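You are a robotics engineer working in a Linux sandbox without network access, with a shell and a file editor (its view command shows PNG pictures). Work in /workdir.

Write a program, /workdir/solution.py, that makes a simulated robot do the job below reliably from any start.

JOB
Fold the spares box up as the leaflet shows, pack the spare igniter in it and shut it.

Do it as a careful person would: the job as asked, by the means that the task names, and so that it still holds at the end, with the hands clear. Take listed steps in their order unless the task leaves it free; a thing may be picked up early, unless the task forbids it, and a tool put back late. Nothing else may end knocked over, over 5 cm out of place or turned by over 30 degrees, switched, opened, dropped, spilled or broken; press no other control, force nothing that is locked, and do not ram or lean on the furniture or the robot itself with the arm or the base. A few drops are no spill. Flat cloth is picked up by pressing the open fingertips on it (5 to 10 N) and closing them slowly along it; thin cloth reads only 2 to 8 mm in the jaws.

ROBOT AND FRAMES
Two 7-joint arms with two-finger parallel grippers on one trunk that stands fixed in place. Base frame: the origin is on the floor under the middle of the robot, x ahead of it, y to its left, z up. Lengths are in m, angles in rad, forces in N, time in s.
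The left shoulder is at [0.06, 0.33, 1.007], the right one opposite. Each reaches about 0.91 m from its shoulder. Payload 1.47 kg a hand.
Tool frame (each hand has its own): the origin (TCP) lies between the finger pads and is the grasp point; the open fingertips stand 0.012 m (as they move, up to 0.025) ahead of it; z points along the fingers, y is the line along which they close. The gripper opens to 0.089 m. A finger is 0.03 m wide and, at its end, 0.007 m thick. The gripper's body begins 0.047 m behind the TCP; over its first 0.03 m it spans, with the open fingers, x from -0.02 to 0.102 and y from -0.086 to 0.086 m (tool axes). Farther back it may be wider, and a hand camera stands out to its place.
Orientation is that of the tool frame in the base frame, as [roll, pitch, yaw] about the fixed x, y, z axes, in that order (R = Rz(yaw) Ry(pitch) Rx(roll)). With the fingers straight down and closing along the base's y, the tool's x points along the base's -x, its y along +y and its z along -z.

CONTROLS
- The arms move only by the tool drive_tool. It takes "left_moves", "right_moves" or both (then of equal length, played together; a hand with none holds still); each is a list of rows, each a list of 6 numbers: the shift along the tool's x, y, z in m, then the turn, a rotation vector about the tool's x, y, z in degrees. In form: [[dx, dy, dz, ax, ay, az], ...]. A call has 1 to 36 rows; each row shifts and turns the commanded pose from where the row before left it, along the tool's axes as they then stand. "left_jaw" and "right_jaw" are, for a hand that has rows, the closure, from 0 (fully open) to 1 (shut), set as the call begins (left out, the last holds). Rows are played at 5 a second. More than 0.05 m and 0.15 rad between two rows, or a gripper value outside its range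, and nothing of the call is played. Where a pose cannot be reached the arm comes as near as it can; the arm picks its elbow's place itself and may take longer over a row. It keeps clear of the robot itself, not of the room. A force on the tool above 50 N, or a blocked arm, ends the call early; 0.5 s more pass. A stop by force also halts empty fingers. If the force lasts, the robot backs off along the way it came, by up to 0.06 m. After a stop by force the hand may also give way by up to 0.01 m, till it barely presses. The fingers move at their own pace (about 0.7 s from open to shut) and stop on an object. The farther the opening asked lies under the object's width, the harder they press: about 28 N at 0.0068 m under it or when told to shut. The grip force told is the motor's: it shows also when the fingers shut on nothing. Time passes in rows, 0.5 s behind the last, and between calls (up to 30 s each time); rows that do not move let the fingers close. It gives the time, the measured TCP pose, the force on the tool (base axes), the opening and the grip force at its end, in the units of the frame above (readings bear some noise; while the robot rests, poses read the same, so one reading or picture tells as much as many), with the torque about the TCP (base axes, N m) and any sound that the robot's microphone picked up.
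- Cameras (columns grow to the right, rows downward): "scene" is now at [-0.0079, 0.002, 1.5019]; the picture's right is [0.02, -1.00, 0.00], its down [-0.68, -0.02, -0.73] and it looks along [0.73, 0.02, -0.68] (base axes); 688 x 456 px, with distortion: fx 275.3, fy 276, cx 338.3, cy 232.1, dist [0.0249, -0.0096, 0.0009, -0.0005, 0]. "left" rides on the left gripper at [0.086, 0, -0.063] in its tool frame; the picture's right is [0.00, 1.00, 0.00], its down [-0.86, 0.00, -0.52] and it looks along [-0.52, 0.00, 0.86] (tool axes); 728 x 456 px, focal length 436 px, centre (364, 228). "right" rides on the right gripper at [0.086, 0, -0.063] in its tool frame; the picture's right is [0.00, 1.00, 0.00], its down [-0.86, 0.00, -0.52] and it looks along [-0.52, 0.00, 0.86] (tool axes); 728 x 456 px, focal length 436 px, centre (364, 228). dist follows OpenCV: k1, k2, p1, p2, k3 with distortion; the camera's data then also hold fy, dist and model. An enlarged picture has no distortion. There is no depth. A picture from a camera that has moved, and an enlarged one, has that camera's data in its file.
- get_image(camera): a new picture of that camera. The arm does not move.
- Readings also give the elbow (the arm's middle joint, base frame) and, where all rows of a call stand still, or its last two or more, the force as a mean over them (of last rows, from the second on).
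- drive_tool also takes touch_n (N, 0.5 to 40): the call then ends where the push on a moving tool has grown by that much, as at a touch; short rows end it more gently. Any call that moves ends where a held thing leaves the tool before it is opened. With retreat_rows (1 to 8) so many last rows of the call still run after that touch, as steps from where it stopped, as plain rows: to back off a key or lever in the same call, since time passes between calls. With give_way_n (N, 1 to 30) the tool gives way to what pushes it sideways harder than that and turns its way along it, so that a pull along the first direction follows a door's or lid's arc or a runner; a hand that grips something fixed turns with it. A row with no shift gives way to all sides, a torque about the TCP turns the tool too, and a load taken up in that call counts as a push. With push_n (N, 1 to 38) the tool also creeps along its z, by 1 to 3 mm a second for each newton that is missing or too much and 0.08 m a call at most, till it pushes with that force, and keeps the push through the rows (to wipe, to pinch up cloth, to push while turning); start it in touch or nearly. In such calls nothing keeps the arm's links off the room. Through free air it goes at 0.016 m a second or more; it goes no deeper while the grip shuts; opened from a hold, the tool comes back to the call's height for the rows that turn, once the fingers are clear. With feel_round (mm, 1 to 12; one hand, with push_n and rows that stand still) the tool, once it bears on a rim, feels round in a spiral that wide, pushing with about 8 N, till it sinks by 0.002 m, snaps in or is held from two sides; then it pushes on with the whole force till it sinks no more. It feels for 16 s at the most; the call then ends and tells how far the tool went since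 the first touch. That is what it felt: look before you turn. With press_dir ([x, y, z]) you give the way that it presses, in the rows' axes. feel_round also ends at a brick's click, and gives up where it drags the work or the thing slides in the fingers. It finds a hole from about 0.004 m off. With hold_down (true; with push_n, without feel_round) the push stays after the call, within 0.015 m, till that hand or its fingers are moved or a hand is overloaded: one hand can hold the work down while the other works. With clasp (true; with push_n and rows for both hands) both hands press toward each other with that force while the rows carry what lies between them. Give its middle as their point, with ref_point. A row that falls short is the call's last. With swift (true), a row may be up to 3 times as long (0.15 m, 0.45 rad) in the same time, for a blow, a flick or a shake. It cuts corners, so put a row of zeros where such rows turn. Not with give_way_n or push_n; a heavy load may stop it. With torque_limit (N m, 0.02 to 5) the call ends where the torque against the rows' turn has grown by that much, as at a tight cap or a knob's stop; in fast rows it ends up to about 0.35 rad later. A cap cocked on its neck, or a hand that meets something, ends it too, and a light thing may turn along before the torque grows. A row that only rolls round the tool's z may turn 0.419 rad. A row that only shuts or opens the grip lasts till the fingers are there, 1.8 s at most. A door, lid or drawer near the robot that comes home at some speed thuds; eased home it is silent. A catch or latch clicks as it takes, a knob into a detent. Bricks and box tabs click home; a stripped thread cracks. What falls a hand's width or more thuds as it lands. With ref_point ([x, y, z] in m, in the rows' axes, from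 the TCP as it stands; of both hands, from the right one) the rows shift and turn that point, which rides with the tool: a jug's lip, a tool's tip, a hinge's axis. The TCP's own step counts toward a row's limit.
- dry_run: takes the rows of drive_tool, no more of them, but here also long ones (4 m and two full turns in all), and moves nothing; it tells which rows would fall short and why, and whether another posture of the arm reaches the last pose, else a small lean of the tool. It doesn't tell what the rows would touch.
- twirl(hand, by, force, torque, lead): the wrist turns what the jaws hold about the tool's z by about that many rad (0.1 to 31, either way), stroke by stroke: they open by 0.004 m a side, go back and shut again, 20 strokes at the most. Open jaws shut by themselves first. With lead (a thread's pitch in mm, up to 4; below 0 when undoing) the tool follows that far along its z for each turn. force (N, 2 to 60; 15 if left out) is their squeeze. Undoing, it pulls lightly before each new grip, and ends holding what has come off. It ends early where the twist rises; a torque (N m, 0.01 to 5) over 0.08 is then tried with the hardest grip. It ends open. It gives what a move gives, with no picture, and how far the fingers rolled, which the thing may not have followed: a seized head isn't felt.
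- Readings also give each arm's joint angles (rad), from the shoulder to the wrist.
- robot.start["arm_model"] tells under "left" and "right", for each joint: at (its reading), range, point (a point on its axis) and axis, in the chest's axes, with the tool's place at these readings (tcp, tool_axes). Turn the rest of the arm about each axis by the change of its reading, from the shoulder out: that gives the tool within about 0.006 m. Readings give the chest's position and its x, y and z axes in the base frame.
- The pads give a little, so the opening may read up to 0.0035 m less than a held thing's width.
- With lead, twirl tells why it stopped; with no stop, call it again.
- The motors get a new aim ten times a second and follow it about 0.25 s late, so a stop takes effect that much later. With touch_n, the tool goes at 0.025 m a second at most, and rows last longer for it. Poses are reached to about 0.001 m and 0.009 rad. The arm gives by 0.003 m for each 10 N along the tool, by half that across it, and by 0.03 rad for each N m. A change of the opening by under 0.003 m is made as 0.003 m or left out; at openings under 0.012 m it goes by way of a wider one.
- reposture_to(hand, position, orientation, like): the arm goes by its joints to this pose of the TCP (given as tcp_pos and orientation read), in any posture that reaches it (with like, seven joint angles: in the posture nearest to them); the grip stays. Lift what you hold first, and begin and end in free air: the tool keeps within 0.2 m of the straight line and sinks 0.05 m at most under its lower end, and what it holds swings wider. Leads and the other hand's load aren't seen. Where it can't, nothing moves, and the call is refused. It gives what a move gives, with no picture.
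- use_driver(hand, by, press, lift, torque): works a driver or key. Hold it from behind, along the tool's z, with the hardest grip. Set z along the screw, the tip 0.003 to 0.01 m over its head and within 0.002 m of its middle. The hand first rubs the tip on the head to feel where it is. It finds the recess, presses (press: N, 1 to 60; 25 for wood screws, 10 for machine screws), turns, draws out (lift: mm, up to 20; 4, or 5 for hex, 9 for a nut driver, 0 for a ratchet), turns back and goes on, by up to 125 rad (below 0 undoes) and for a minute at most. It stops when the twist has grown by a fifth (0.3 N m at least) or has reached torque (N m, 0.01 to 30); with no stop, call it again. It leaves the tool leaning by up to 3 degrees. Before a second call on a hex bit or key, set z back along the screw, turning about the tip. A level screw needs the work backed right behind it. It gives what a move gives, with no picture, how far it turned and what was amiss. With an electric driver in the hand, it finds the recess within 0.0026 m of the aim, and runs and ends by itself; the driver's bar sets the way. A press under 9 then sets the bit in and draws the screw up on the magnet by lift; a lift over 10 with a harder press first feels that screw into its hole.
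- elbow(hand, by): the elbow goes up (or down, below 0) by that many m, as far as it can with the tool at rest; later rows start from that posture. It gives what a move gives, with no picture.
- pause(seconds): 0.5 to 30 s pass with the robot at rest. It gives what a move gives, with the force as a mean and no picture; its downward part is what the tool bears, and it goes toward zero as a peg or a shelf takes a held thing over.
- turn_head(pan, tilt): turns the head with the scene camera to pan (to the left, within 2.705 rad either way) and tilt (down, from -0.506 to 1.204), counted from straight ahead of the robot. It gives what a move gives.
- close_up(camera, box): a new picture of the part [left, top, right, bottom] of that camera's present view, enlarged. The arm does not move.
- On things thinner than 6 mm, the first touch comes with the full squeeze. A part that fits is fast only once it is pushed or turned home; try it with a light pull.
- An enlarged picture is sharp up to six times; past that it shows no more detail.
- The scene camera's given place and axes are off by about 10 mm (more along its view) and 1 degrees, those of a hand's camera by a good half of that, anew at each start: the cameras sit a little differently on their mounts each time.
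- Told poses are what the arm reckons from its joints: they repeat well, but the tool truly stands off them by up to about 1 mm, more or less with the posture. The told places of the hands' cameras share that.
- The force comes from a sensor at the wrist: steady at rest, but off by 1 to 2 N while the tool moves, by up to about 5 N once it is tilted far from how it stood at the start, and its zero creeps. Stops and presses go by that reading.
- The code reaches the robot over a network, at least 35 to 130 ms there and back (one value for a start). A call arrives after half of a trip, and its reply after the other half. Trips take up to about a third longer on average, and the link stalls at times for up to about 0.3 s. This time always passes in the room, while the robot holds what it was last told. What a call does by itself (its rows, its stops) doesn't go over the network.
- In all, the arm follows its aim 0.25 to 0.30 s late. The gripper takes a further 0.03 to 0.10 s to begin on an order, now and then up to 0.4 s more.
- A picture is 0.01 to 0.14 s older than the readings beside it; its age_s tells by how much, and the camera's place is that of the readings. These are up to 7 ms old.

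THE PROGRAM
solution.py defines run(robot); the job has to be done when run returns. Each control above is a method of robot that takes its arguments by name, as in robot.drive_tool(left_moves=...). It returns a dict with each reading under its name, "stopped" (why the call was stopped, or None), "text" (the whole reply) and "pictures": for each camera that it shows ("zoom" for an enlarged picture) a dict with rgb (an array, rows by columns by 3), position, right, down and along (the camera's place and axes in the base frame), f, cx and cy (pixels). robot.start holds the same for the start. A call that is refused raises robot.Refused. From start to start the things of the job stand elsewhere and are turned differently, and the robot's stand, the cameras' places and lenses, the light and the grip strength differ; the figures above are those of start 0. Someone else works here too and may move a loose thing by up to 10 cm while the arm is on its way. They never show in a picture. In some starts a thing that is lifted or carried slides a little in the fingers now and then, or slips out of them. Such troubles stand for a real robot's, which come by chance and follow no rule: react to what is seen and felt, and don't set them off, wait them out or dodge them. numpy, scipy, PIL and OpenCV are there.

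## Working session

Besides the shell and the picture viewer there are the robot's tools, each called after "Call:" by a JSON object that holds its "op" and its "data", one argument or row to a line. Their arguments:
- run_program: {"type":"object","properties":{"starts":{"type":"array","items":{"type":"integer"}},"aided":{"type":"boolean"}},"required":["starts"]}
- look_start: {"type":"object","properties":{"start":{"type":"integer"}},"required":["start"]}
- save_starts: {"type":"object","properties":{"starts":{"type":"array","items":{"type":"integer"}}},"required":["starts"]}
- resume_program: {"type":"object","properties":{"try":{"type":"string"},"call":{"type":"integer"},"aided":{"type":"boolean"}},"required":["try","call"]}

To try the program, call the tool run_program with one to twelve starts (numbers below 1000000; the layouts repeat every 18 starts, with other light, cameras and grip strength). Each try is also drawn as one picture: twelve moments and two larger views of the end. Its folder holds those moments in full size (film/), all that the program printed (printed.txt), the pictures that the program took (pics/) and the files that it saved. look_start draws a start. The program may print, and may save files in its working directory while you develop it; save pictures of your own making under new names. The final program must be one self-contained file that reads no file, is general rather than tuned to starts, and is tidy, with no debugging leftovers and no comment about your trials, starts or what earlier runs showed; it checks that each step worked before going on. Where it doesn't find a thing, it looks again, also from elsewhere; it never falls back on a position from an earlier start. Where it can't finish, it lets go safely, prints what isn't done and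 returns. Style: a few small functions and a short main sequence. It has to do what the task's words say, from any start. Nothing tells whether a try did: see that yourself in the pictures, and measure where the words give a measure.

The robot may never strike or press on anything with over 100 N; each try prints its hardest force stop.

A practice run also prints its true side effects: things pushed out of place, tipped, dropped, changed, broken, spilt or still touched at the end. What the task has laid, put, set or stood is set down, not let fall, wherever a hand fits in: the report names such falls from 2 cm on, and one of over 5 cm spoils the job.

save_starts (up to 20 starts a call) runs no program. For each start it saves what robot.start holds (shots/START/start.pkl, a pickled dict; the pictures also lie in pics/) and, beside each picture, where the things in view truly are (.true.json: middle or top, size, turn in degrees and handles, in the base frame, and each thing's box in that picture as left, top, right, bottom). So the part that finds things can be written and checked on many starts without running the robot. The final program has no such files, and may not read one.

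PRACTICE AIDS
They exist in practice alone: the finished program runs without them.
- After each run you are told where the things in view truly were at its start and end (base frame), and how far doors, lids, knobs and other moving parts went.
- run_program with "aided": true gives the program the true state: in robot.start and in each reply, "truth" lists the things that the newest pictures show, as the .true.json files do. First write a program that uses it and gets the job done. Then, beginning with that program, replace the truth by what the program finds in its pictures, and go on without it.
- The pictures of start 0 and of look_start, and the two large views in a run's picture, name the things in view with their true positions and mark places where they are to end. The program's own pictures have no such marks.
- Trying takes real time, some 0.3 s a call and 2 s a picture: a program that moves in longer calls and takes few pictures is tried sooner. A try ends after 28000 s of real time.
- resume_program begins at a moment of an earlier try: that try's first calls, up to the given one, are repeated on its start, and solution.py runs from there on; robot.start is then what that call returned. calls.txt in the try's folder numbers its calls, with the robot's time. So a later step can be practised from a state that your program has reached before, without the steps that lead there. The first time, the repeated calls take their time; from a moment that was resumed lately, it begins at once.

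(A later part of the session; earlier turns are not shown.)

```bash
cd /workdir; for s in 2 11; do grep -v -E '^    \.|^   fit' runs/039_start$s/log.txt | cut -c1-170 | head -50; done; for s in 9 12; do grep -v -E '^    \.|^   (fit|look)' runs/039_start$s/log.txt | cut -c1-150 ; done; grep -A25 '== pack' runs/039_start12/log.txt | cut -c1-150
```

```text
== clear_the_view call 6 t 12 err [122.    6.   10.2] 55.0 [550.   0. 750.] q
== find_blank call 7 t 12 err [ 9.5 -2.2 24.3] -0.5 [437.5  -8.2 764.1] q
== calibrate call 15 t 29 err [-0.6 -0.4 -6.4] -0.1 [427.4  -6.4 733.4] q
   look 17 err [-0.6 -0.5 -6.4] -0.1
== feel_level call 22 t 45 err [-0.6 -0.5 -1.1] -0.1 [427.4  -6.5 739.7] q
   igniter 24 [ 444.3 -238.9] err [0.3 2.1] 0
   igniter 26 [ 443.1 -237.4] err [-0.9  3.6] 0
   pick_igniter None
   carry_igniter 0.007788684165781927
   igniter 37 [ 434.9 -300.8] err [-2.1  0.2] 1
== park_igniter call 37 t 70 err [-0.6 -0.5 -1.1] -0.1 [427.4  -6.5 739.7] q
   look 39 err [-0.5 -0.6 -1.1] -0.1
   look 46 err [-0.4 -0.7 -1.1] -0.1
   look 48 err [-0.4 -0.6 -1.1] -0.1
   look 55 err [-0.3 -0.4 -1.1] 0.5
   look 57 err [-0.5 -0.6 -1.1] 0.4
   look 64 err [-0.5 -0.6 -1.1] 0.7
   look 66 err [-0.5 -0.9 -1.1] 0.6
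   look 73 err [-0.1 -0.7 -1.1] -0.1
   look 75 err [-0.  -0.9 -1.1] -0.1
   look 82 err [-0.6 -0.6 -1.1] 0.3
   look 84 err [-0.7 -0.8 -1.1] 0.3
   look 91 err [ 0.1 -0.5 -1.1] -0.2
  !!TROUBLE 91 drag_to_stand the blank would not slide to its stand
END 95 
== clear_the_view call 6 t 12 err [ 101.  -187.    10.2] -171.0 [550.   0. 750.] q
== find_blank call 7 t 12 err [ -2.2 -19.9   6.9] -0.7 [446.8 167.1 746.7] q
== calibrate call 15 t 28 err [ 0.   1.5 13.5] -0.5 [449.  188.5 753.3] q
   look 17 err [-0.   1.5 13.5] -0.5
== feel_level call 22 t 45 err [-0.   1.5 -0.3] -0.5 [449.  188.5 740.5] q
   igniter 24 [ 647.7 -224.6] err [-0.3 -3.6] 0
   igniter 26 [ 647.7 -224.6] err [-0.3 -3.6] 0
   pick_igniter None
   carry_igniter 0.007131652890283526
   igniter 37 [ 520.7 -161.2] err [-3.3 -1.2] 0
   igniter 39 [ 520.6 -161.2] err [-3.4 -1.2] 0
   pick_igniter None
   carry_igniter 0.009431457448113974
   igniter 50 [581.8 410.2] err [-2.2  0.2] 0
== park_igniter call 50 t 100 err [-0.   1.5 -0.3] -0.5 [449.  188.5 740.5] q
   look 52 err [ 0.4  1.9 -0.3] -0.5
   look 60 err [ 0.1 -2.2  0.7] -0.1
  !! 61 arrive:572 right hand out of reach, approached as far as the arm can: row 2 (row 2: joint 7 at its end (1 is at the shoulder); short by 0.029 m and 0.017 rad)
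  !!OFF 61 arrive:572 right 27 [ 1.3  1.4 -1.9  2.5 -1.5 -1.6  3.1]
   look 62 err [-0.1 -0.9  0.7] 0.0
  !! 63 arrive:572 right hand out of reach, approached as far as the arm can: row 1 (row 1: joint 7 at its end (1 is at the shoulder); short by 0.026 m and 0.017 rad)
  !!OFF 63 arrive:572 right 26 [ 1.4  1.4 -1.9  2.5 -1.5 -1.6  3.1]
  !! 66 go_home:566 right hand out of reach, approached as far as the arm can: row 1 (row 1: joint 6, 7 at its end (1 is at the shoulder); short by 0.02 m and 0.0 rad)
  !!OFF 66 go_home:566 left 41 [-0.9 -0.7  1.4  2.3  1.1  0.8  1. ]
  !!OFF 66 go_home:566 right 68 [ 1.3  1.5 -2.   2.5 -1.6 -1.7  3.1]
  !!OFF 67 go_home:567 left 39 [-0.9 -0.6  0.4  2.5  0.2  1.2 -0.6]
  !!OFF 67 go_home:567 right 63 [ 0.8  0.7 -1.8  2.1 -2.4 -1.3  1.9]
  !!OFF 69 views:602 left 40 [-0.5 -1.1  0.7  2.5  0.7  1.  -0.1]
  !!OFF 69 views:602 right 63 [ 0.8  0.7 -1.8  2.1 -2.4 -1.3  1.9]
  !!OFF 71 views:604 left 39 [-0.9 -0.6  0.4  2.5  0.2  1.2 -0.6]
  !!OFF 71 views:604 right 63 [ 0.8  0.7 -1.8  2.1 -2.4 -1.3  1.9]
  !!OFF 72 views:602 left 39 [-0.9 -0.6  0.4  2.5  0.2  1.2 -0.6]
  !!OFF 72 views:602 right 68 [ 1.8  1.2 -2.4  2.3 -2.  -1.4  2.4]
  !!OFF 74 views:604 left 39 [-0.9 -0.6  0.4  2.5  0.2  1.2 -0.6]
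  !!OFF 74 views:604 right 63 [ 0.8  0.6 -1.8  2.  -2.5 -1.3  2. ]
   look 74 err [ 4.2 -4.8  0.7] 0.3
  !! 75 arrive:572 right hand out of reach, approached as far as the arm can: row 12 (row 12: joint 7 at its end (1 is at the shoulder); short by 0.01 m and 0.052 rad)
  !! 78 go_home:566 right hand out of reach, approached as far as the arm can: row 1 (row 1: joint 6, 7 at its end (1 is at the shoulder); short by 0.025 m and 0.0 rad)
  !!OFF 78 go_home:566 left 40 [-0.9 -0.6  1.5  2.3  1.   0.7  1.1]
  !!OFF 78 go_home:566 right 62 [ 1.3  1.4 -1.9  2.5 -1.6 -1.7  3.1]
  !!OFF 79 go_home:567 left 41 [-0.8 -0.5  0.4  2.5  0.2  1.2 -0.6]
  !!OFF 79 go_home:567 right 60 [ 0.8  0.7 -1.8  2.  -2.4 -1.3  1.9]
  !!OFF 81 views:602 left 41 [-0.5 -1.1  0.7  2.5  0.7  1.  -0.1]
  !!OFF 81 views:602 right 60 [ 0.8  0.7 -1.8  2.  -2.4 -1.3  1.9]
  !!OFF 83 views:604 left 40 [-0.8 -0.5  0.3  2.5  0.2  1.2 -0.6]
  !!OFF 83 views:604 right 60 [ 0.8  0.7 -1.8  2.  -2.4 -1.3  1.9]
  !!OFF 84 views:602 left 40 [-0.8 -0.5  0.3  2.5  0.2  1.2 -0.6]
  !!OFF 84 views:602 right 62 [ 1.8  1.2 -2.3  2.3 -2.  -1.4  2.4]
  !!OFF 86 views:604 left 40 [-0.8 -0.5  0.3  2.5  0.2  1.2 -0.6]
  !!OFF 86 views:604 right 60 [ 0.8  0.6 -1.7  2.  -2.5 -1.3  2. ]
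== clear_the_view call 6 t 13 err [-3.  73.  10.2] -172.0 [550.   0. 750.] q
== find_blank call 7 t 13 err [-20.2 -12.3   5.8] 0.6 [532.8 -85.3 745.6] q
== calibrate call 15 t 27 err [  0.5   1.  -13. ] 0.8 [553.5 -72.  726.8] q
== feel_level call 22 t 40 err [ 0.7  1.2 -1.2] -0.3 [553.7 -71.8 739.6] q
   igniter 24 [ 768.3 -278.8] err [-14.7  14.2] -18
   igniter 26 [ 783.9 -290. ] err [0.9 3. ] 0
   igniter 28 [ 784.  -290.1] err [1.  2.9] 0
   pick_igniter None
   carry_igniter 0.012422019937553791
   igniter 39 [529.1 157.9] err [-2.9  1.9] 0
   igniter 41 [529.5 157.8] err [-2.5  1.8] -1
   pick_igniter None
   carry_igniter 0.009561861090491695
   igniter 52 [529.9 339.6] err [-4.1 -0.4] 0
== park_igniter call 52 t 95 err [ 0.7  1.2 -1.2] -0.3 [553.7 -71.8 739.6] q
== drag_to_stand call 70 t 129 err [-0.3  1.3 -1.2] 0.1 [532.7  40.3 739.6] q
  !!OFF 80 shift<bear:472 right 17 [ 0.9  0.7 -0.5  1.9  1.2  0.7  1.2]
  !!OFF 81 shift<bear:472 right 18 [ 0.9  0.7 -0.5  1.9  1.2  0.7  1.2]
  !!OFF 82 pry_up:806 right 18 [ 0.9  0.7 -0.5  1.9  1.2  0.7  1.2]
  !!OFF 83 shift<pry_up:811 right 18 [ 0.9  0.7 -0.5  1.9  1.2  0.7  1.2]
  !!OFF 84 shift<pry_up:811 right 18 [ 0.9  0.7 -0.5  1.9  1.2  0.7  1.2]
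  !!OFF 85 shift<pry_up:811 right 18 [ 0.9  0.7 -0.5  1.9  1.2  0.7  1.2]
  !!OFF 86 shift<pry_up:811 right 18 [ 0.9  0.7 -0.5  1.9  1.2  0.7  1.2]
  !!OFF 87 shift<pry_up:811 right 18 [ 0.9  0.7 -0.5  1.9  1.2  0.7  1.2]
  !!OFF 88 shift<pry_up:811 right 18 [ 0.9  0.7 -0.5  1.9  1.2  0.7  1.2]
  !!OFF 89 pry_up:816 right 18 [ 0.9  0.7 -0.5  1.9  1.2  0.7  1.2]
  !!OFF 90 pry_up:818 right 18 [ 0.9  0.7 -0.5  1.9  1.2  0.7  1.2]
  !!OFF 91 fold_side:846 right 18 [ 0.9  0.7 -0.5  1.9  1.2  0.7  1.2]
  !!OFF 92 fold_side:846 right 18 [ 0.9  0.7 -0.5  1.9  1.2  0.7  1.2]
  !!OFF 94 fold_side:853 right 18 [ 0.9  0.7 -0.5  1.9  1.2  0.7  1.2]
== fold_side(-1, 'near side') call 97 t 187 err [ 0.4  1.8 -0.2] 0.7 [532.4  39.8 739.6] q
== fold_side(1, 'far side') call 126 t 247 err [ 0.1  1.6 -0.2] 0.2 [531.1  40.6 739.6] q
== fold_ear(-1, 1) call 139 t 279 err [ 0.7  1.9 -1.2] 0.6 [530.7  41.9 739.6] q
== fold_ear(1, 1) call 152 t 309 err [ 0.1  1.1 -0.2] 0.7 [532.1  41.1 739.6] q
== fold_ear(-1, -1) call 165 t 341 err [ 1.3  1.9 -1.2] 0.2 [533.3  41.9 739.6] q
== fold_ear(1, -1) call 178 t 374 err [ 0.1  1.9 -1.2] 0.3 [534.1  41.9 739.6] q
  !!OFF 189 shift<bear:472 right 16 [ 0.6  0.6 -0.2  1.9  1.3  0.7 -0.6]
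  !!OFF 190 pry_up:806 right 16 [ 0.6  0.6 -0.2  1.9  1.3  0.7 -0.6]
  !!OFF 191 shift<pry_up:811 right 16 [ 0.6  0.6 -0.2  1.9  1.3  0.7 -0.6]
  !!OFF 192 shift<pry_up:811 right 16 [ 0.6  0.6 -0.2  1.9  1.3  0.7 -0.6]
  !!OFF 193 shift<pry_up:811 right 16 [ 0.6  0.6 -0.2  1.9  1.3  0.7 -0.6]
  !!OFF 194 shift<pry_up:811 right 16 [ 0.6  0.6 -0.2  1.9  1.3  0.7 -0.6]
  !!OFF 195 shift<pry_up:811 right 16 [ 0.6  0.6 -0.2  1.9  1.3  0.7 -0.6]
  !!OFF 196 shift<pry_up:811 right 16 [ 0.6  0.6 -0.2  1.9  1.3  0.7 -0.6]
  !!OFF 197 shift<pry_up:811 right 16 [ 0.6  0.6 -0.2  1.9  1.3  0.7 -0.6]
  !!OFF 198 pry_up:816 right 16 [ 0.6  0.6 -0.2  1.9  1.3  0.7 -0.6]
  !!OFF 199 pry_up:818 right 16 [ 0.6  0.6 -0.2  1.9  1.3  0.7 -0.6]
  !!OFF 200 raise_front:900 right 16 [ 0.6  0.6 -0.2  1.9  1.3  0.7 -0.6]
  !!OFF 201 raise_front:900 right 16 [ 0.6  0.6 -0.2  1.9  1.3  0.7 -0.6]
  !!OFF 202 raise_front:901 right 16 [ 0.6  0.6 -0.2  1.9  1.3  0.7 -0.6]
  !!OFF 203 roll_front:912 right 16 [ 0.6  0.6 -0.2  1.9  1.3  0.7 -0.6]
  !!OFF 204 roll_front:913 right 16 [ 0.6  0.6 -0.2  1.9  1.3  0.7 -0.6]
  !!OFF 205 roll_front:914 right 17 [ 0.6  0.6 -0.2  1.9  1.3  0.7 -0.6]
  !!OFF 206 roll_front:915 right 17 [ 0.6  0.6 -0.2  1.9  1.3  0.7 -0.6]
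  !!OFF 207 grip<roll_front:917 right 16 [ 0.6  0.6 -0.2  1.9  1.3  0.7 -0.6]
  !!STOP 208 roll_front:918 stopped in row 4 (left hand): the held thing left the tool; the commanded pose is now the measured one
== roll_front() call 227 t 455 err [ 1.3  1.3 -0.2] 0.7 [535.3  38.3 739.6] q
  !! 231 shift<touch:463 heard: click, click
== seat_tabs() call 242 t 482 err [ 0.3  1.2 -1.2] -0.2 [534.3  38.2 739.6] q
== crease_back() call 256 t 519 err [ 1.3  2.  -0.2] -0.1 [534.3  39.  739.6] q
== fold_wings_and_flap() call 283 t 619 err [ 0.6  1.  -0.2] -0.3 [533.6  40.  739.6] q
   igniter 284 [529.8 339.8] err [-4.2 -0.2] 0
   igniter 286 [529.8 339.8] err [-4.2 -0.2] 0
   pick_igniter None
   carry_igniter 0.010262414819449
   igniter 301 [544.1  41.6] err [4.1 2.6] 0
== pack_igniter() call 303 t 648 err [ 0.4  0.9 -0.2] -0.3 [533.4  39.9 739.6] q
== shut_lid() call 325 t 702 err [-0.1  2.1 -0.2] 0.1 [532.9  47.1 739.6] q
END 327 
== clear_the_view call 6 t 13 err [ -18.  -255.    10.2] 15.0 [550.   0. 750.] q
== find_blank call 7 t 13 err [-7.2 -7.1  4.2] 1.1 [560.8 247.9 744. ] q
== calibrate call 15 t 27 err [-1.6 -1.1 -2. ] -0.0 [566.4 253.9 737.8] q
== feel_level call 22 t 40 err [-1.4 -1.1 -0.9] -0.2 [566.6 253.9 739.9] q
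   igniter 24 [703.1 -17.5] err [-2.9 -1.5] -1
   igniter 26 [702.9 -17.4] err [-3.1 -1.4] -0
   pick_igniter None
   carry_igniter 0.011791148964709817
   igniter 37 [688.  -92.5] err [-4.  -3.5] -0
== park_igniter call 37 t 67 err [-1.4 -1.1 -0.9] -0.2 [566.6 253.9 739.9] q
== drag_to_stand call 55 t 106 err [-2.7 -0.1 -0.9] -0.1 [426.3 120.9 739.9] q
  !!STOP 75 pry_up:816 stopped in row 5 (right hand): the held thing left the tool; the commanded pose is now the measured one
  !!TROUBLE 81 fold_side the near side slipped off the finger
== fold_side(-1, 'near side') call 111 t 219 err [-3.3 -0.6 -0.9] -0.8 [422.7 121.4 739.9] q
== fold_side(1, 'far side') call 139 t 276 err [-4.1  0.2  0.1] -0.8 [420.9 121.2 739.9] q
== fold_ear(-1, 1) call 152 t 308 err [-3.7 -0.3  0.1] -0.3 [417.3 120.7 739.9] q
== fold_ear(1, 1) call 165 t 339 err [-3.  -0.6 -0.9] -0.3 [414.  120.4 739.9] q
== fold_ear(-1, -1) call 178 t 370 err [-3.3  0.2 -0.9] 0.2 [410.7 120.2 739.9] q
== drag_to_stand call 187 t 385 err [-3.3 -0.3 -0.9] -0.7 [422.7 119.7 739.9] q
== fold_ear(1, -1) call 200 t 418 err [-3.2 -0.2 -0.9] 0.2 [419.8 120.8 739.9] q
  !!STOP 227 roll_front:918 stopped in row 4 (right hand): the held thing left the tool; the commanded pose is now the measured one
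== roll_front() call 243 t 490 err [-3.2  0.3  0.1] -0.0 [420.8 123.3 739.9] q
  !! 248 shift<bear:472 heard: click, click
  !!OFF 256 shift<bear:472 right 16 [ 0.5  0.4  0.4  2.  -0.2  0.7  1. ]
== seat_tabs() call 260 t 518 err [-3.7 -0.2 -0.9] 0.1 [420.3 122.8 739.9] q
== crease_back() call 274 t 553 err [-3.7  0.3  0.1] -0.6 [420.3 123.3 739.9] q
== fold_wings_and_flap() call 301 t 649 err [-3.1  0.6  0.1] -0.0 [418.9 123.6 739.9] q
   igniter 302 [688.1 -92.5] err [-3.9 -3.5] -0
   igniter 304 [687.9 -92.3] err [-4.1 -3.3] -1
   pick_igniter None
   carry_igniter 0.01031129729817333
   igniter 315 [421.8 124.5] err [-2.2  2.5] -0
== pack_igniter() call 317 t 675 err [-3.3  0.7  0.1] 0.1 [418.7 123.7 739.9] q
== shut_lid() call 331 t 707 err [-3.8  0.6  0.1] -0.6 [419.2 120.6 739.9] q
END 333 
== pack_igniter() call 317 t 675 err [-3.3  0.7  0.1] 0.1 [418.7 123.7 739.9] q
    . 318 shut_lid:1060 F [ 0.1 -0.5  0.4] A [-0.2  0.4  0.1] o 0.0 88.8 
   fit q 0.96 
   look 319 err [-3.2  0.6  0.1] 0.1
    . 320 shut_lid:1062 F [ 0.4 -0.5  0.5] A [-0.1  0.4  0. ] o 0.0 88.8 
    . 321 shut_lid:1063 F [ 0.3 -0.5  0.4] A [0.5 0.8 1. ] o 0.0 88.8 BW=90 LID=33 rbe=90 lbe=90
    . 322 shut_lid:1065 F [ 0.1 -1.8  0.9] A [-0.3  1.7  1.1] o 0.0 88.8 LID=64
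    . 323 shut_lid:1067 F [ 0.2 -0.2  0.7] A [-0.3  0.7  0.9] o 0.0 88.8 
    . 324 shut_lid:1068 F [ 0.  -4.1  2.1] A [-0.3  3.4 -1.5] o 0.0 88.8 BW=85 LID=72 flap=92
    . 325 shut_lid:1069 F [ 0.3 -5.4  5.4] A [-1.4  5.1  3.7] o 0.0 89.3 LID=76
    . 326 shift<shut_lid:1071 F [ 0.  -0.6  0.9] A [-0.8  2.4  4.3] o 0.0 89.3 flap=90
    . 327 shut_lid:1074 F [ 0.3 -0.2  0.7] A [-4.6  2.8 14. ] o 0.0 89.6 
    . 328 shift<shut_lid:1079 F [ 0.4 -0.1  0.8] A [ 0.  -0.1 -0.1] o 0.0 88.8 
    . 329 shift<shut_lid:1080 F [ 0.2 -0.3  0.7] A [-0.3  0.2 -0.4] o 0.0 88.8 
    . 330 leave:562 F [ 0.2 -0.1  0.5] A [-0.   0.4  0. ] o 0.0 88.8 
   fit q 0.99 {'back': 85, 'lid': 77, 'flap': 90}
   look 331 err [-3.8  0.6  0.1] -0.6
== shut_lid() call 331 t 707 err [-3.8  0.6  0.1] -0.6 [419.2 120.6 739.9] q
    . 332 go_home:566 F [0.2 0.  0.3] A [-0.3  0.3 -0.7] o 0.0 88.8 
    . 333 go_home:567 F [ 0.3 -0.3  0.7] A [-0.1  0.4  0.1] o 0.0 88.8 
END 333 
```

```bash
cd /workdir && ls src dev && wc -l src/*.py && cat src/a_base.py src/b_vision.py
```

```text
dev:
clear.py
e1.py
e2.py
e3.py
e4.py
h.py
harness.py
kin.py
lg.sh
lib0.py
m0.py
mk.sh
model.py
mont.py
off.py
s1.py
s2.py
s3.py
s4.py
s5.py
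s6.py
t1.py
t2.py
t3.py
t4.py
t5.py
t6.py
t7.py
t8.py
t9.py
top.py

src:
a_base.py
b_vision.py
c_plan.py
d_robot.py
e_setup.py
f_fold.py
g_main.py
  154 src/a_base.py
  219 src/b_vision.py
   43 src/c_plan.py
  206 src/d_robot.py
  163 src/e_setup.py
  295 src/f_fold.py
   69 src/g_main.py
 1149 total
"""Fold the spares box as the leaflet shows, pack the spare igniter in it and shut it.

Hand poses are given in the box frame: its origin lies under the middle of the box's floor,
Y points to the lid, X away from the robot and Z up. The "fore" hand works from the front
wall's end of the blank and the "aft" hand from the lid's end. If the lid lies to the robot's
right the frame is mirrored and the hands swap roles. Lengths are in m, angles in degrees.
"""
import cv2
import numpy as np
from scipy import ndimage, optimize, stats
from scipy.spatial.transform import Rotation

CARD = 0.003                    # thickness of the card
WALL = 0.051                    # height of the folded walls
IGNITER_HEIGHT = 0.026          # of its body
OPEN = 0.0888                   # widest opening of the jaws
SHUT_TIP = 0.025                # from the grasp point to the shut fingertips
REACH = 0.70                    # from a shoulder to an upright hand, seen from above
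HOVER = 0.14                    # hands travel this high over the bench
SET_TIME = 12                   # seconds for which a crease is held so that it sets
BENCH_GUESS = 0.75              # first guess of a bench's height, replaced by measurement
UP = np.array([0.0, 0.0, 1.0])


class Trouble(Exception):
    """A step did not go as it should."""


# ---------------------------------------------------------------- geometry

def sin(degrees):
    return np.sin(np.radians(degrees))


def cos(degrees):
    return np.cos(np.radians(degrees))


def unit(vector):
    return np.asarray(vector, float) / np.linalg.norm(vector)


def pose(position=(0, 0, 0), rotation=np.eye(3)):
    matrix = np.eye(4)
    matrix[:3, :3], matrix[:3, 3] = rotation, position
    return matrix


def shifted(matrix, offset):
    return pose(offset) @ matrix


def turn_about(point, turn):
    """The motion that turns about a point by a rotation vector."""
    rotation = Rotation.from_rotvec(turn, degrees=True).as_matrix()
    return pose(point - rotation @ point, rotation)


def apply(matrix, points):
    return np.asarray(points, float) @ matrix[:3, :3].T + matrix[:3, 3]


def twist(start, end):
    """Shift and rotation vector that lead from one pose to another, in the first one's axes."""
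    step = np.linalg.inv(start) @ end
    return step[:3, 3], Rotation.from_matrix(step[:3, :3]).as_rotvec(degrees=True)


def between(start, end, share):
    shift, turn = twist(start, end)
    return start @ pose(share * shift) @ turn_about(np.zeros(3), share * turn)


def tip_length(opening):
    return np.interp(opening, [0.03, 0.05, 0.07, OPEN], [SHUT_TIP, 0.023, 0.019, 0.012])


def tool(tip, lean=(0, 0), camera=(1, 0), opening=0.0):
    """A hand with its fingertips at tip, its wrist leaning toward +X and +Y by lean."""
    z = -unit([*np.tan(np.radians(lean)), 1])
    y = unit(np.cross(z, [*camera, 0]))
    return pose(tip - tip_length(opening) * z, np.c_[np.cross(y, z), y, z])


def pad(tip, side, lean, camera, opening=OPEN):
    """An open hand with the inner edge of one fingertip, the one toward side, at tip."""
    hand = tool(tip, lean, camera, opening)
    across = hand[:3, 1]
    return shifted(hand, -opening / 2 * across * np.sign(across @ side))


# ---------------------------------------------------------------- the blank

def cut_panels():
    """name: (parent, point on the hinge, outward direction, outline), in mm on the flat blank."""
    def strip(half, start, end):
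        return [(half, start), (half, end), (-half, end), (-half, start)]

    def both(half):
        return half + [(-x, y) for x, y in reversed(half)]

    inner = [(83.7, -121), (81.1, -167.5), (65, -167.5), (65, -170.5), (30, -170.5), (30, -167.5)]
    wing = [(82, 231.5), (123, 215.6), (123, 165), (116, 150), (106.2, 135), (96.5, 125), (82, 117)]
    panels = {
        "floor": (None, (0, 0), (0, 1), strip(86.5, -66.5, 66.5)),
        "front": ("floor", (0, -66.5), (0, -1), strip(87.8, -66.5, -115)),
        "top": ("front", (0, -115), (0, -1), strip(85.5, -115, -121)),
        "inner": ("top", (0, -121), (0, -1), both(inner)),
        "back": ("floor", (0, 66.5), (0, 1), strip(87.1, 66.5, 115)),
        "lid": ("back", (0, 115), (0, 1), strip(83.5, 115, 238)),
        "flap": ("lid", (0, 238), (0, 1), both([(77.7, 238), (66.3, 279)])),
    }
    for s, name in ((-1, "near"), (1, "far")):
        side = [(86.5, -63), (134.5, -63), (134.5, 63), (86.5, 63)]
        panels[f"{name} side"] = ("floor", (86.5 * s, 0), (s, 0), [(s * x, y) for x, y in side])
        panels[f"{name} wing"] = ("lid", (82 * s, 0), (s, 0), [(s * x, y) for x, y in wing])
        for e, end, far in ((-1, "front", 123), (1, "back", 117)):
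            ear = [(89.7, 63), (132.7, 63), (132.7, far - 20), (122.6, far), (89.7, far)]
            panels[f"{name} {end} ear"] = (f"{name} side", (0, 63 * e), (0, e),
                                           [(s * x, e * y) for x, y in ear])
    return panels


def along_outline(corners, spacing=7):
    """Points (m) round a panel's lower and upper face."""
    ends = np.array(corners + corners[:1], float)
    ring = np.vstack([np.linspace(a, b, int(np.linalg.norm(b - a) / spacing) + 1, endpoint=False)
                      for a, b in zip(ends, ends[1:])]) / 1000
    return [np.c_[ring, np.full(len(ring), z)] for z in (0, CARD)]


PANELS = cut_panels()
FACES = {name: along_outline(panel[3]) for name, panel in PANELS.items()}


def folded(angles):
    """How each panel has moved from its place on the flat blank, given the creases' angles."""
    frames = {None: np.eye(4)}
    for name, (parent, point, out, _) in PANELS.items():
        frames[name] = frames[parent]
        if angles.get(name):
            hinge = np.r_[np.array(point) / 1000, CARD / 2]
            turn = angles[name] * np.array([out[1], -out[0], 0])
            frames[name] = frames[parent] @ turn_about(hinge, turn)
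    return frames


def box_faces(box, angles):
    frames = folded(angles)
    return [apply(box @ frames[name], face) for name in PANELS for face in FACES[name]]


def nudged(box, x, y, yaw, z=0.0):
    return shifted(turn_about(box[:3, 3], yaw * UP) @ box, [x, y, z])


# ---------------------------------------------------------------- seeing

MAP_CORNER = np.array([0.1, -0.8])
MAP_CELLS = (1000, 1600)


def to_cells(places):
    return (np.asarray(places)[..., :2] - MAP_CORNER) * 1000


def to_places(cells):
    return np.asarray(cells) / 1000 + MAP_CORNER


def morph(mask, operation, size):
    return cv2.morphologyEx(mask.astype("u1"), operation, np.ones((size, size), "u1")) > 0


def depth_in(mask):
    return cv2.distanceTransform(mask.astype("u1"), cv2.DIST_L2, cv2.DIST_MASK_PRECISE)


def sample(image, cells):
    return ndimage.map_coordinates(image, np.transpose(cells), order=1, mode="nearest")


def camera_of(picture):
    return pose(picture["position"], np.c_[picture["right"], picture["down"], picture["along"]])


class View:
    """A picture laid flat on the bench as a map of 1 mm cells, sorted by colour."""

    def __init__(self, picture, level, correction=np.eye(4)):
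        camera = correction @ camera_of(picture)
        self.eye, self.level = camera[:3, 3], level
        lens = np.array([[picture["f"], 0, picture["cx"]], [0, picture["f"], picture["cy"]], [0, 0, 1]])
        grid = np.c_[[0, 0.001, 0], [0.001, 0, 0], np.r_[MAP_CORNER, level] - self.eye]
        flat = cv2.warpPerspective(picture["rgb"], lens @ camera[:3, :3].T @ grid, MAP_CELLS[::-1],
                                   flags=cv2.INTER_LINEAR | cv2.WARP_INVERSE_MAP)
        red, green, blue = cv2.split(cv2.GaussianBlur(flat.astype("f4"), (0, 0), 1))
        self.card = morph((red > green + 1) & (red > 1.25 * blue + 3), cv2.MORPH_CLOSE, 7)
        self.mat = morph((green > 1.38 * red + 2) & (green > 1.05 * blue), cv2.MORPH_OPEN, 5) & ~self.card
        self.blue = (blue > 1.12 * green + 3) & (blue > 1.3 * red)
        other = morph(~self.card & ~self.mat, cv2.MORPH_OPEN, 5)
        self.plain = ~morph(other, cv2.MORPH_DILATE, 7)
        self.outside = cv2.GaussianBlur(depth_in(~self.card) - depth_in(~self.mat), (0, 0), 1.2)

    def cells(self, points):
        """Where points in space show on the map."""
        rays = points - self.eye
        return to_cells(self.eye + rays * (self.level - self.eye[2]) / rays[..., 2:])

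    def point(self, cell, height):
        """The point at that height over the bench that shows in a cell."""
        ray = np.r_[to_places(cell), self.level] - self.eye
        return self.eye + ray * (1 + height / ray[2])

    def shape(self, faces):
        mask = np.zeros(MAP_CELLS, "u1")
        for face in faces:
            cv2.fillPoly(mask, [np.round(self.cells(face)[:, ::-1] * 16).astype("i4")], 1, shift=4)
        return morph(mask, cv2.MORPH_CLOSE, 7)

    def rim(self, faces):
        """Which of the faces' points lie on their outline and are not hidden."""
        edge = ~morph(self.shape(faces), cv2.MORPH_ERODE, 3) & self.plain
        cells = np.clip(np.round(self.cells(np.vstack(faces))), 0, np.array(MAP_CELLS) - 1).astype(int)
        return edge[cells[:, 0], cells[:, 1]]

    def agreement(self, faces):
        """Card less mat under the faces, in square mm."""
        shape = self.shape(faces)
        return np.count_nonzero(shape & self.card) - np.count_nonzero(shape & self.mat)

    def misses(self, faces):
        """How far (mm) the faces' outline lies from the card's, point by point."""
        return sample(self.outside, self.cells(np.vstack(faces)[self.rim(faces)]))


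def fit_outline(views, faces_of, spread):
    """The changes, each about as large as its spread, that lay a model on the card in all views."""
    change = np.zeros(len(spread))
    for tolerance in (8, 4, 2, 1.5):
        rims = [view.rim(faces) for view, faces in zip(views, faces_of(change * spread))]

        def errors(change):
            miss = np.hstack([sample(view.outside, view.cells(np.vstack(faces)[rim]))
                              for view, faces, rim in zip(views, faces_of(change * spread), rims)])
            return np.r_[np.sign(miss) * tolerance * np.sqrt(np.log1p((miss / tolerance) ** 2)), 3 * change]

        change = optimize.least_squares(errors, change, ftol=1e-3, max_nfev=12).x
    return change * spread


def search_box(view, box, angles, turns):
    """The box's rough place anywhere on the map, trying it turned by each of turns."""
    def coarse(mask):
        return cv2.resize(mask.astype("f4"), None, fx=0.25, fy=0.25, interpolation=cv2.INTER_AREA)

    evidence = coarse(view.card) - coarse(view.mat)
    found = []
    for turn in turns:
        trial = nudged(box, 0, 0, turn)
        shape = coarse(view.shape(box_faces(trial, angles)))
        left, top, width, height = cv2.boundingRect((shape > 0).astype("u1"))
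        score = cv2.filter2D(evidence, -1, shape[top:top + height, left:left + width],
                             anchor=(0, 0), borderType=cv2.BORDER_CONSTANT)
        row, column = np.unravel_index(score.argmax(), score.shape)
        found.append((score.max(), shifted(trial, [0.004 * (row - top), 0.004 * (column - left), 0])))
    return max(found, key=lambda entry: entry[0])[1]


def fit_box(view, box, angles, rise=0.0):
    """The box's place and the angles of its bent creases, refined, and the share of outline that fits."""
    names = [name for name in angles if angles[name]]

    def state(change):
        bent = {name: angles[name] + by for name, by in zip(names, change[4:])}
        return nudged(box, *change[:4]), {**angles, **bent}

    spread = np.r_[0.02, 0.02, 5, rise, [6] * len(names)]
    box, angles = state(fit_outline([view], lambda change: [box_faces(*state(change))], spread))
    miss = view.misses(box_faces(box, angles))
    return box, angles, np.count_nonzero(np.abs(miss) < 3) / max(len(miss), 80)


def slip(camera, change):
    """The small motion (shift, then turn) given in a camera's own axes."""
    return camera @ turn_about(np.zeros(3), change[3:]) @ pose(change[:3]) @ np.linalg.inv(camera)


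def align_cameras(hand_pictures, scene_picture, box, angles):
    """The box's true place and the scene camera's correction.

    The hand's camera has seen the box from opposite sides, which cancels the error of its mount.
    """
    level = box[2, 3]
    views = [View(picture, level) for picture in hand_pictures]
    start = search_box(views[0], box, angles, [0])

    def faces_of(change):
        return [box_faces(slip(camera_of(picture), change[4:]) @ nudged(start, *change[:4]), angles)
                for picture in hand_pictures]

    true_box = nudged(start, *fit_outline(views, faces_of, np.r_[0.03, 0.03, 5, 0.05, [0.004] * 3, [0.5] * 3])[:4])
    guess, camera = box @ np.linalg.inv(true_box), camera_of(scene_picture)
    change = fit_outline([View(scene_picture, level)], lambda change: [box_faces(slip(camera, change) @ box, angles)],
                         np.r_[[0.02] * 3, [1.5] * 3])
    return true_box, np.linalg.inv(slip(camera, change) @ guess)


def igniter_cells(view):
    """The hull of the blue patch that is most like the igniter in size."""
    blue = morph(view.blue, cv2.MORPH_CLOSE, 15).astype("u1")
    hulls = map(cv2.convexHull, cv2.findContours(blue, cv2.RETR_EXTERNAL, cv2.CHAIN_APPROX_SIMPLE)[0])
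    hulls = [hull for hull in hulls if 95 < max(cv2.minAreaRect(hull)[1]) < 175 and cv2.contourArea(hull) > 3000]
    return min(hulls, key=lambda hull: abs(cv2.contourArea(hull) - 7000), default=None)


def igniter_in(view):
    """The igniter's place on the bench, its x axis along its length, or None."""
    hull = igniter_cells(view)
    if hull is None:
        return None
    corners = cv2.boxPoints(cv2.minAreaRect(hull))[:, ::-1]
    dx, dy = max(corners[1] - corners[0], corners[2] - corners[1], key=np.linalg.norm)
    moments = cv2.moments(hull)
    middle = view.point(np.array([moments["m01"], moments["m10"]]) / moments["m00"], IGNITER_HEIGHT / 2)
    return pose([*middle[:2], view.level], Rotation.from_euler("z", np.arctan2(dy, dx)).as_matrix())


class Bench:
    """The bench's front edge and the free room on it."""

    def __init__(self, view, box):
        free = (view.mat | view.card).astype("u1")
        hull = igniter_cells(view)
        if hull is not None:
            free |= morph(cv2.fillConvexPoly(np.zeros_like(free), hull, 1), cv2.MORPH_DILATE, 25)
        parts = ndimage.label(morph(morph(free, cv2.MORPH_CLOSE, 21), cv2.MORPH_OPEN, 25))[0]
        top = parts == parts[tuple(to_cells(box[:3, 3]).astype(int))]
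        columns = np.flatnonzero(top.any(axis=0))[::10]
        x, y = to_places(np.c_[top[:, columns].argmax(axis=0), columns]).T
        self.slope, self.front = stats.siegelslopes(x, y)
        self.distance = (depth_in(top) - depth_in(~top)) / 1000
        self.view = view

    def room(self, places):
        return sample(self.distance, to_cells(places))

    def stand(self, y, mirrored):
        """The box square to the front edge at y, with its near side hanging over that edge."""
        square = turn_about(np.zeros(3), -np.degrees(np.arctan(self.slope)) * UP)
        place = pose([self.front + self.slope * y, y, self.view.level]) @ square @ pose([0.105, 0, 0])
        return place @ np.diag([1, -1 if mirrored else 1, 1, 1])


def measure_creases(view, box, angles, creases):
    """The angles at which the named creases cover the card best, staying near those expected."""
    found = dict(angles)
    for name in creases:
        found[name] = max(np.r_[0:140:10, angles[name]], key=lambda angle: (
            view.agreement(box_faces(box, {**found, name: angle})) - 8 * abs(angle - angles[name])))
    return found


def locate_box(view, box, angles, creases):
    """Like fit_box, but it measures the named creases afresh and finds a box that was moved."""
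    for searching in (False, True):
        start = search_box(view, box, angles, range(-40, 41, 4)) if searching else box
        fit = fit_box(view, start, angles)
        if creases:
            fit = fit_box(view, fit[0], measure_creases(view, fit[0], angles, creases))
        if fit[2] > 0.8:
            break
    return fit
```

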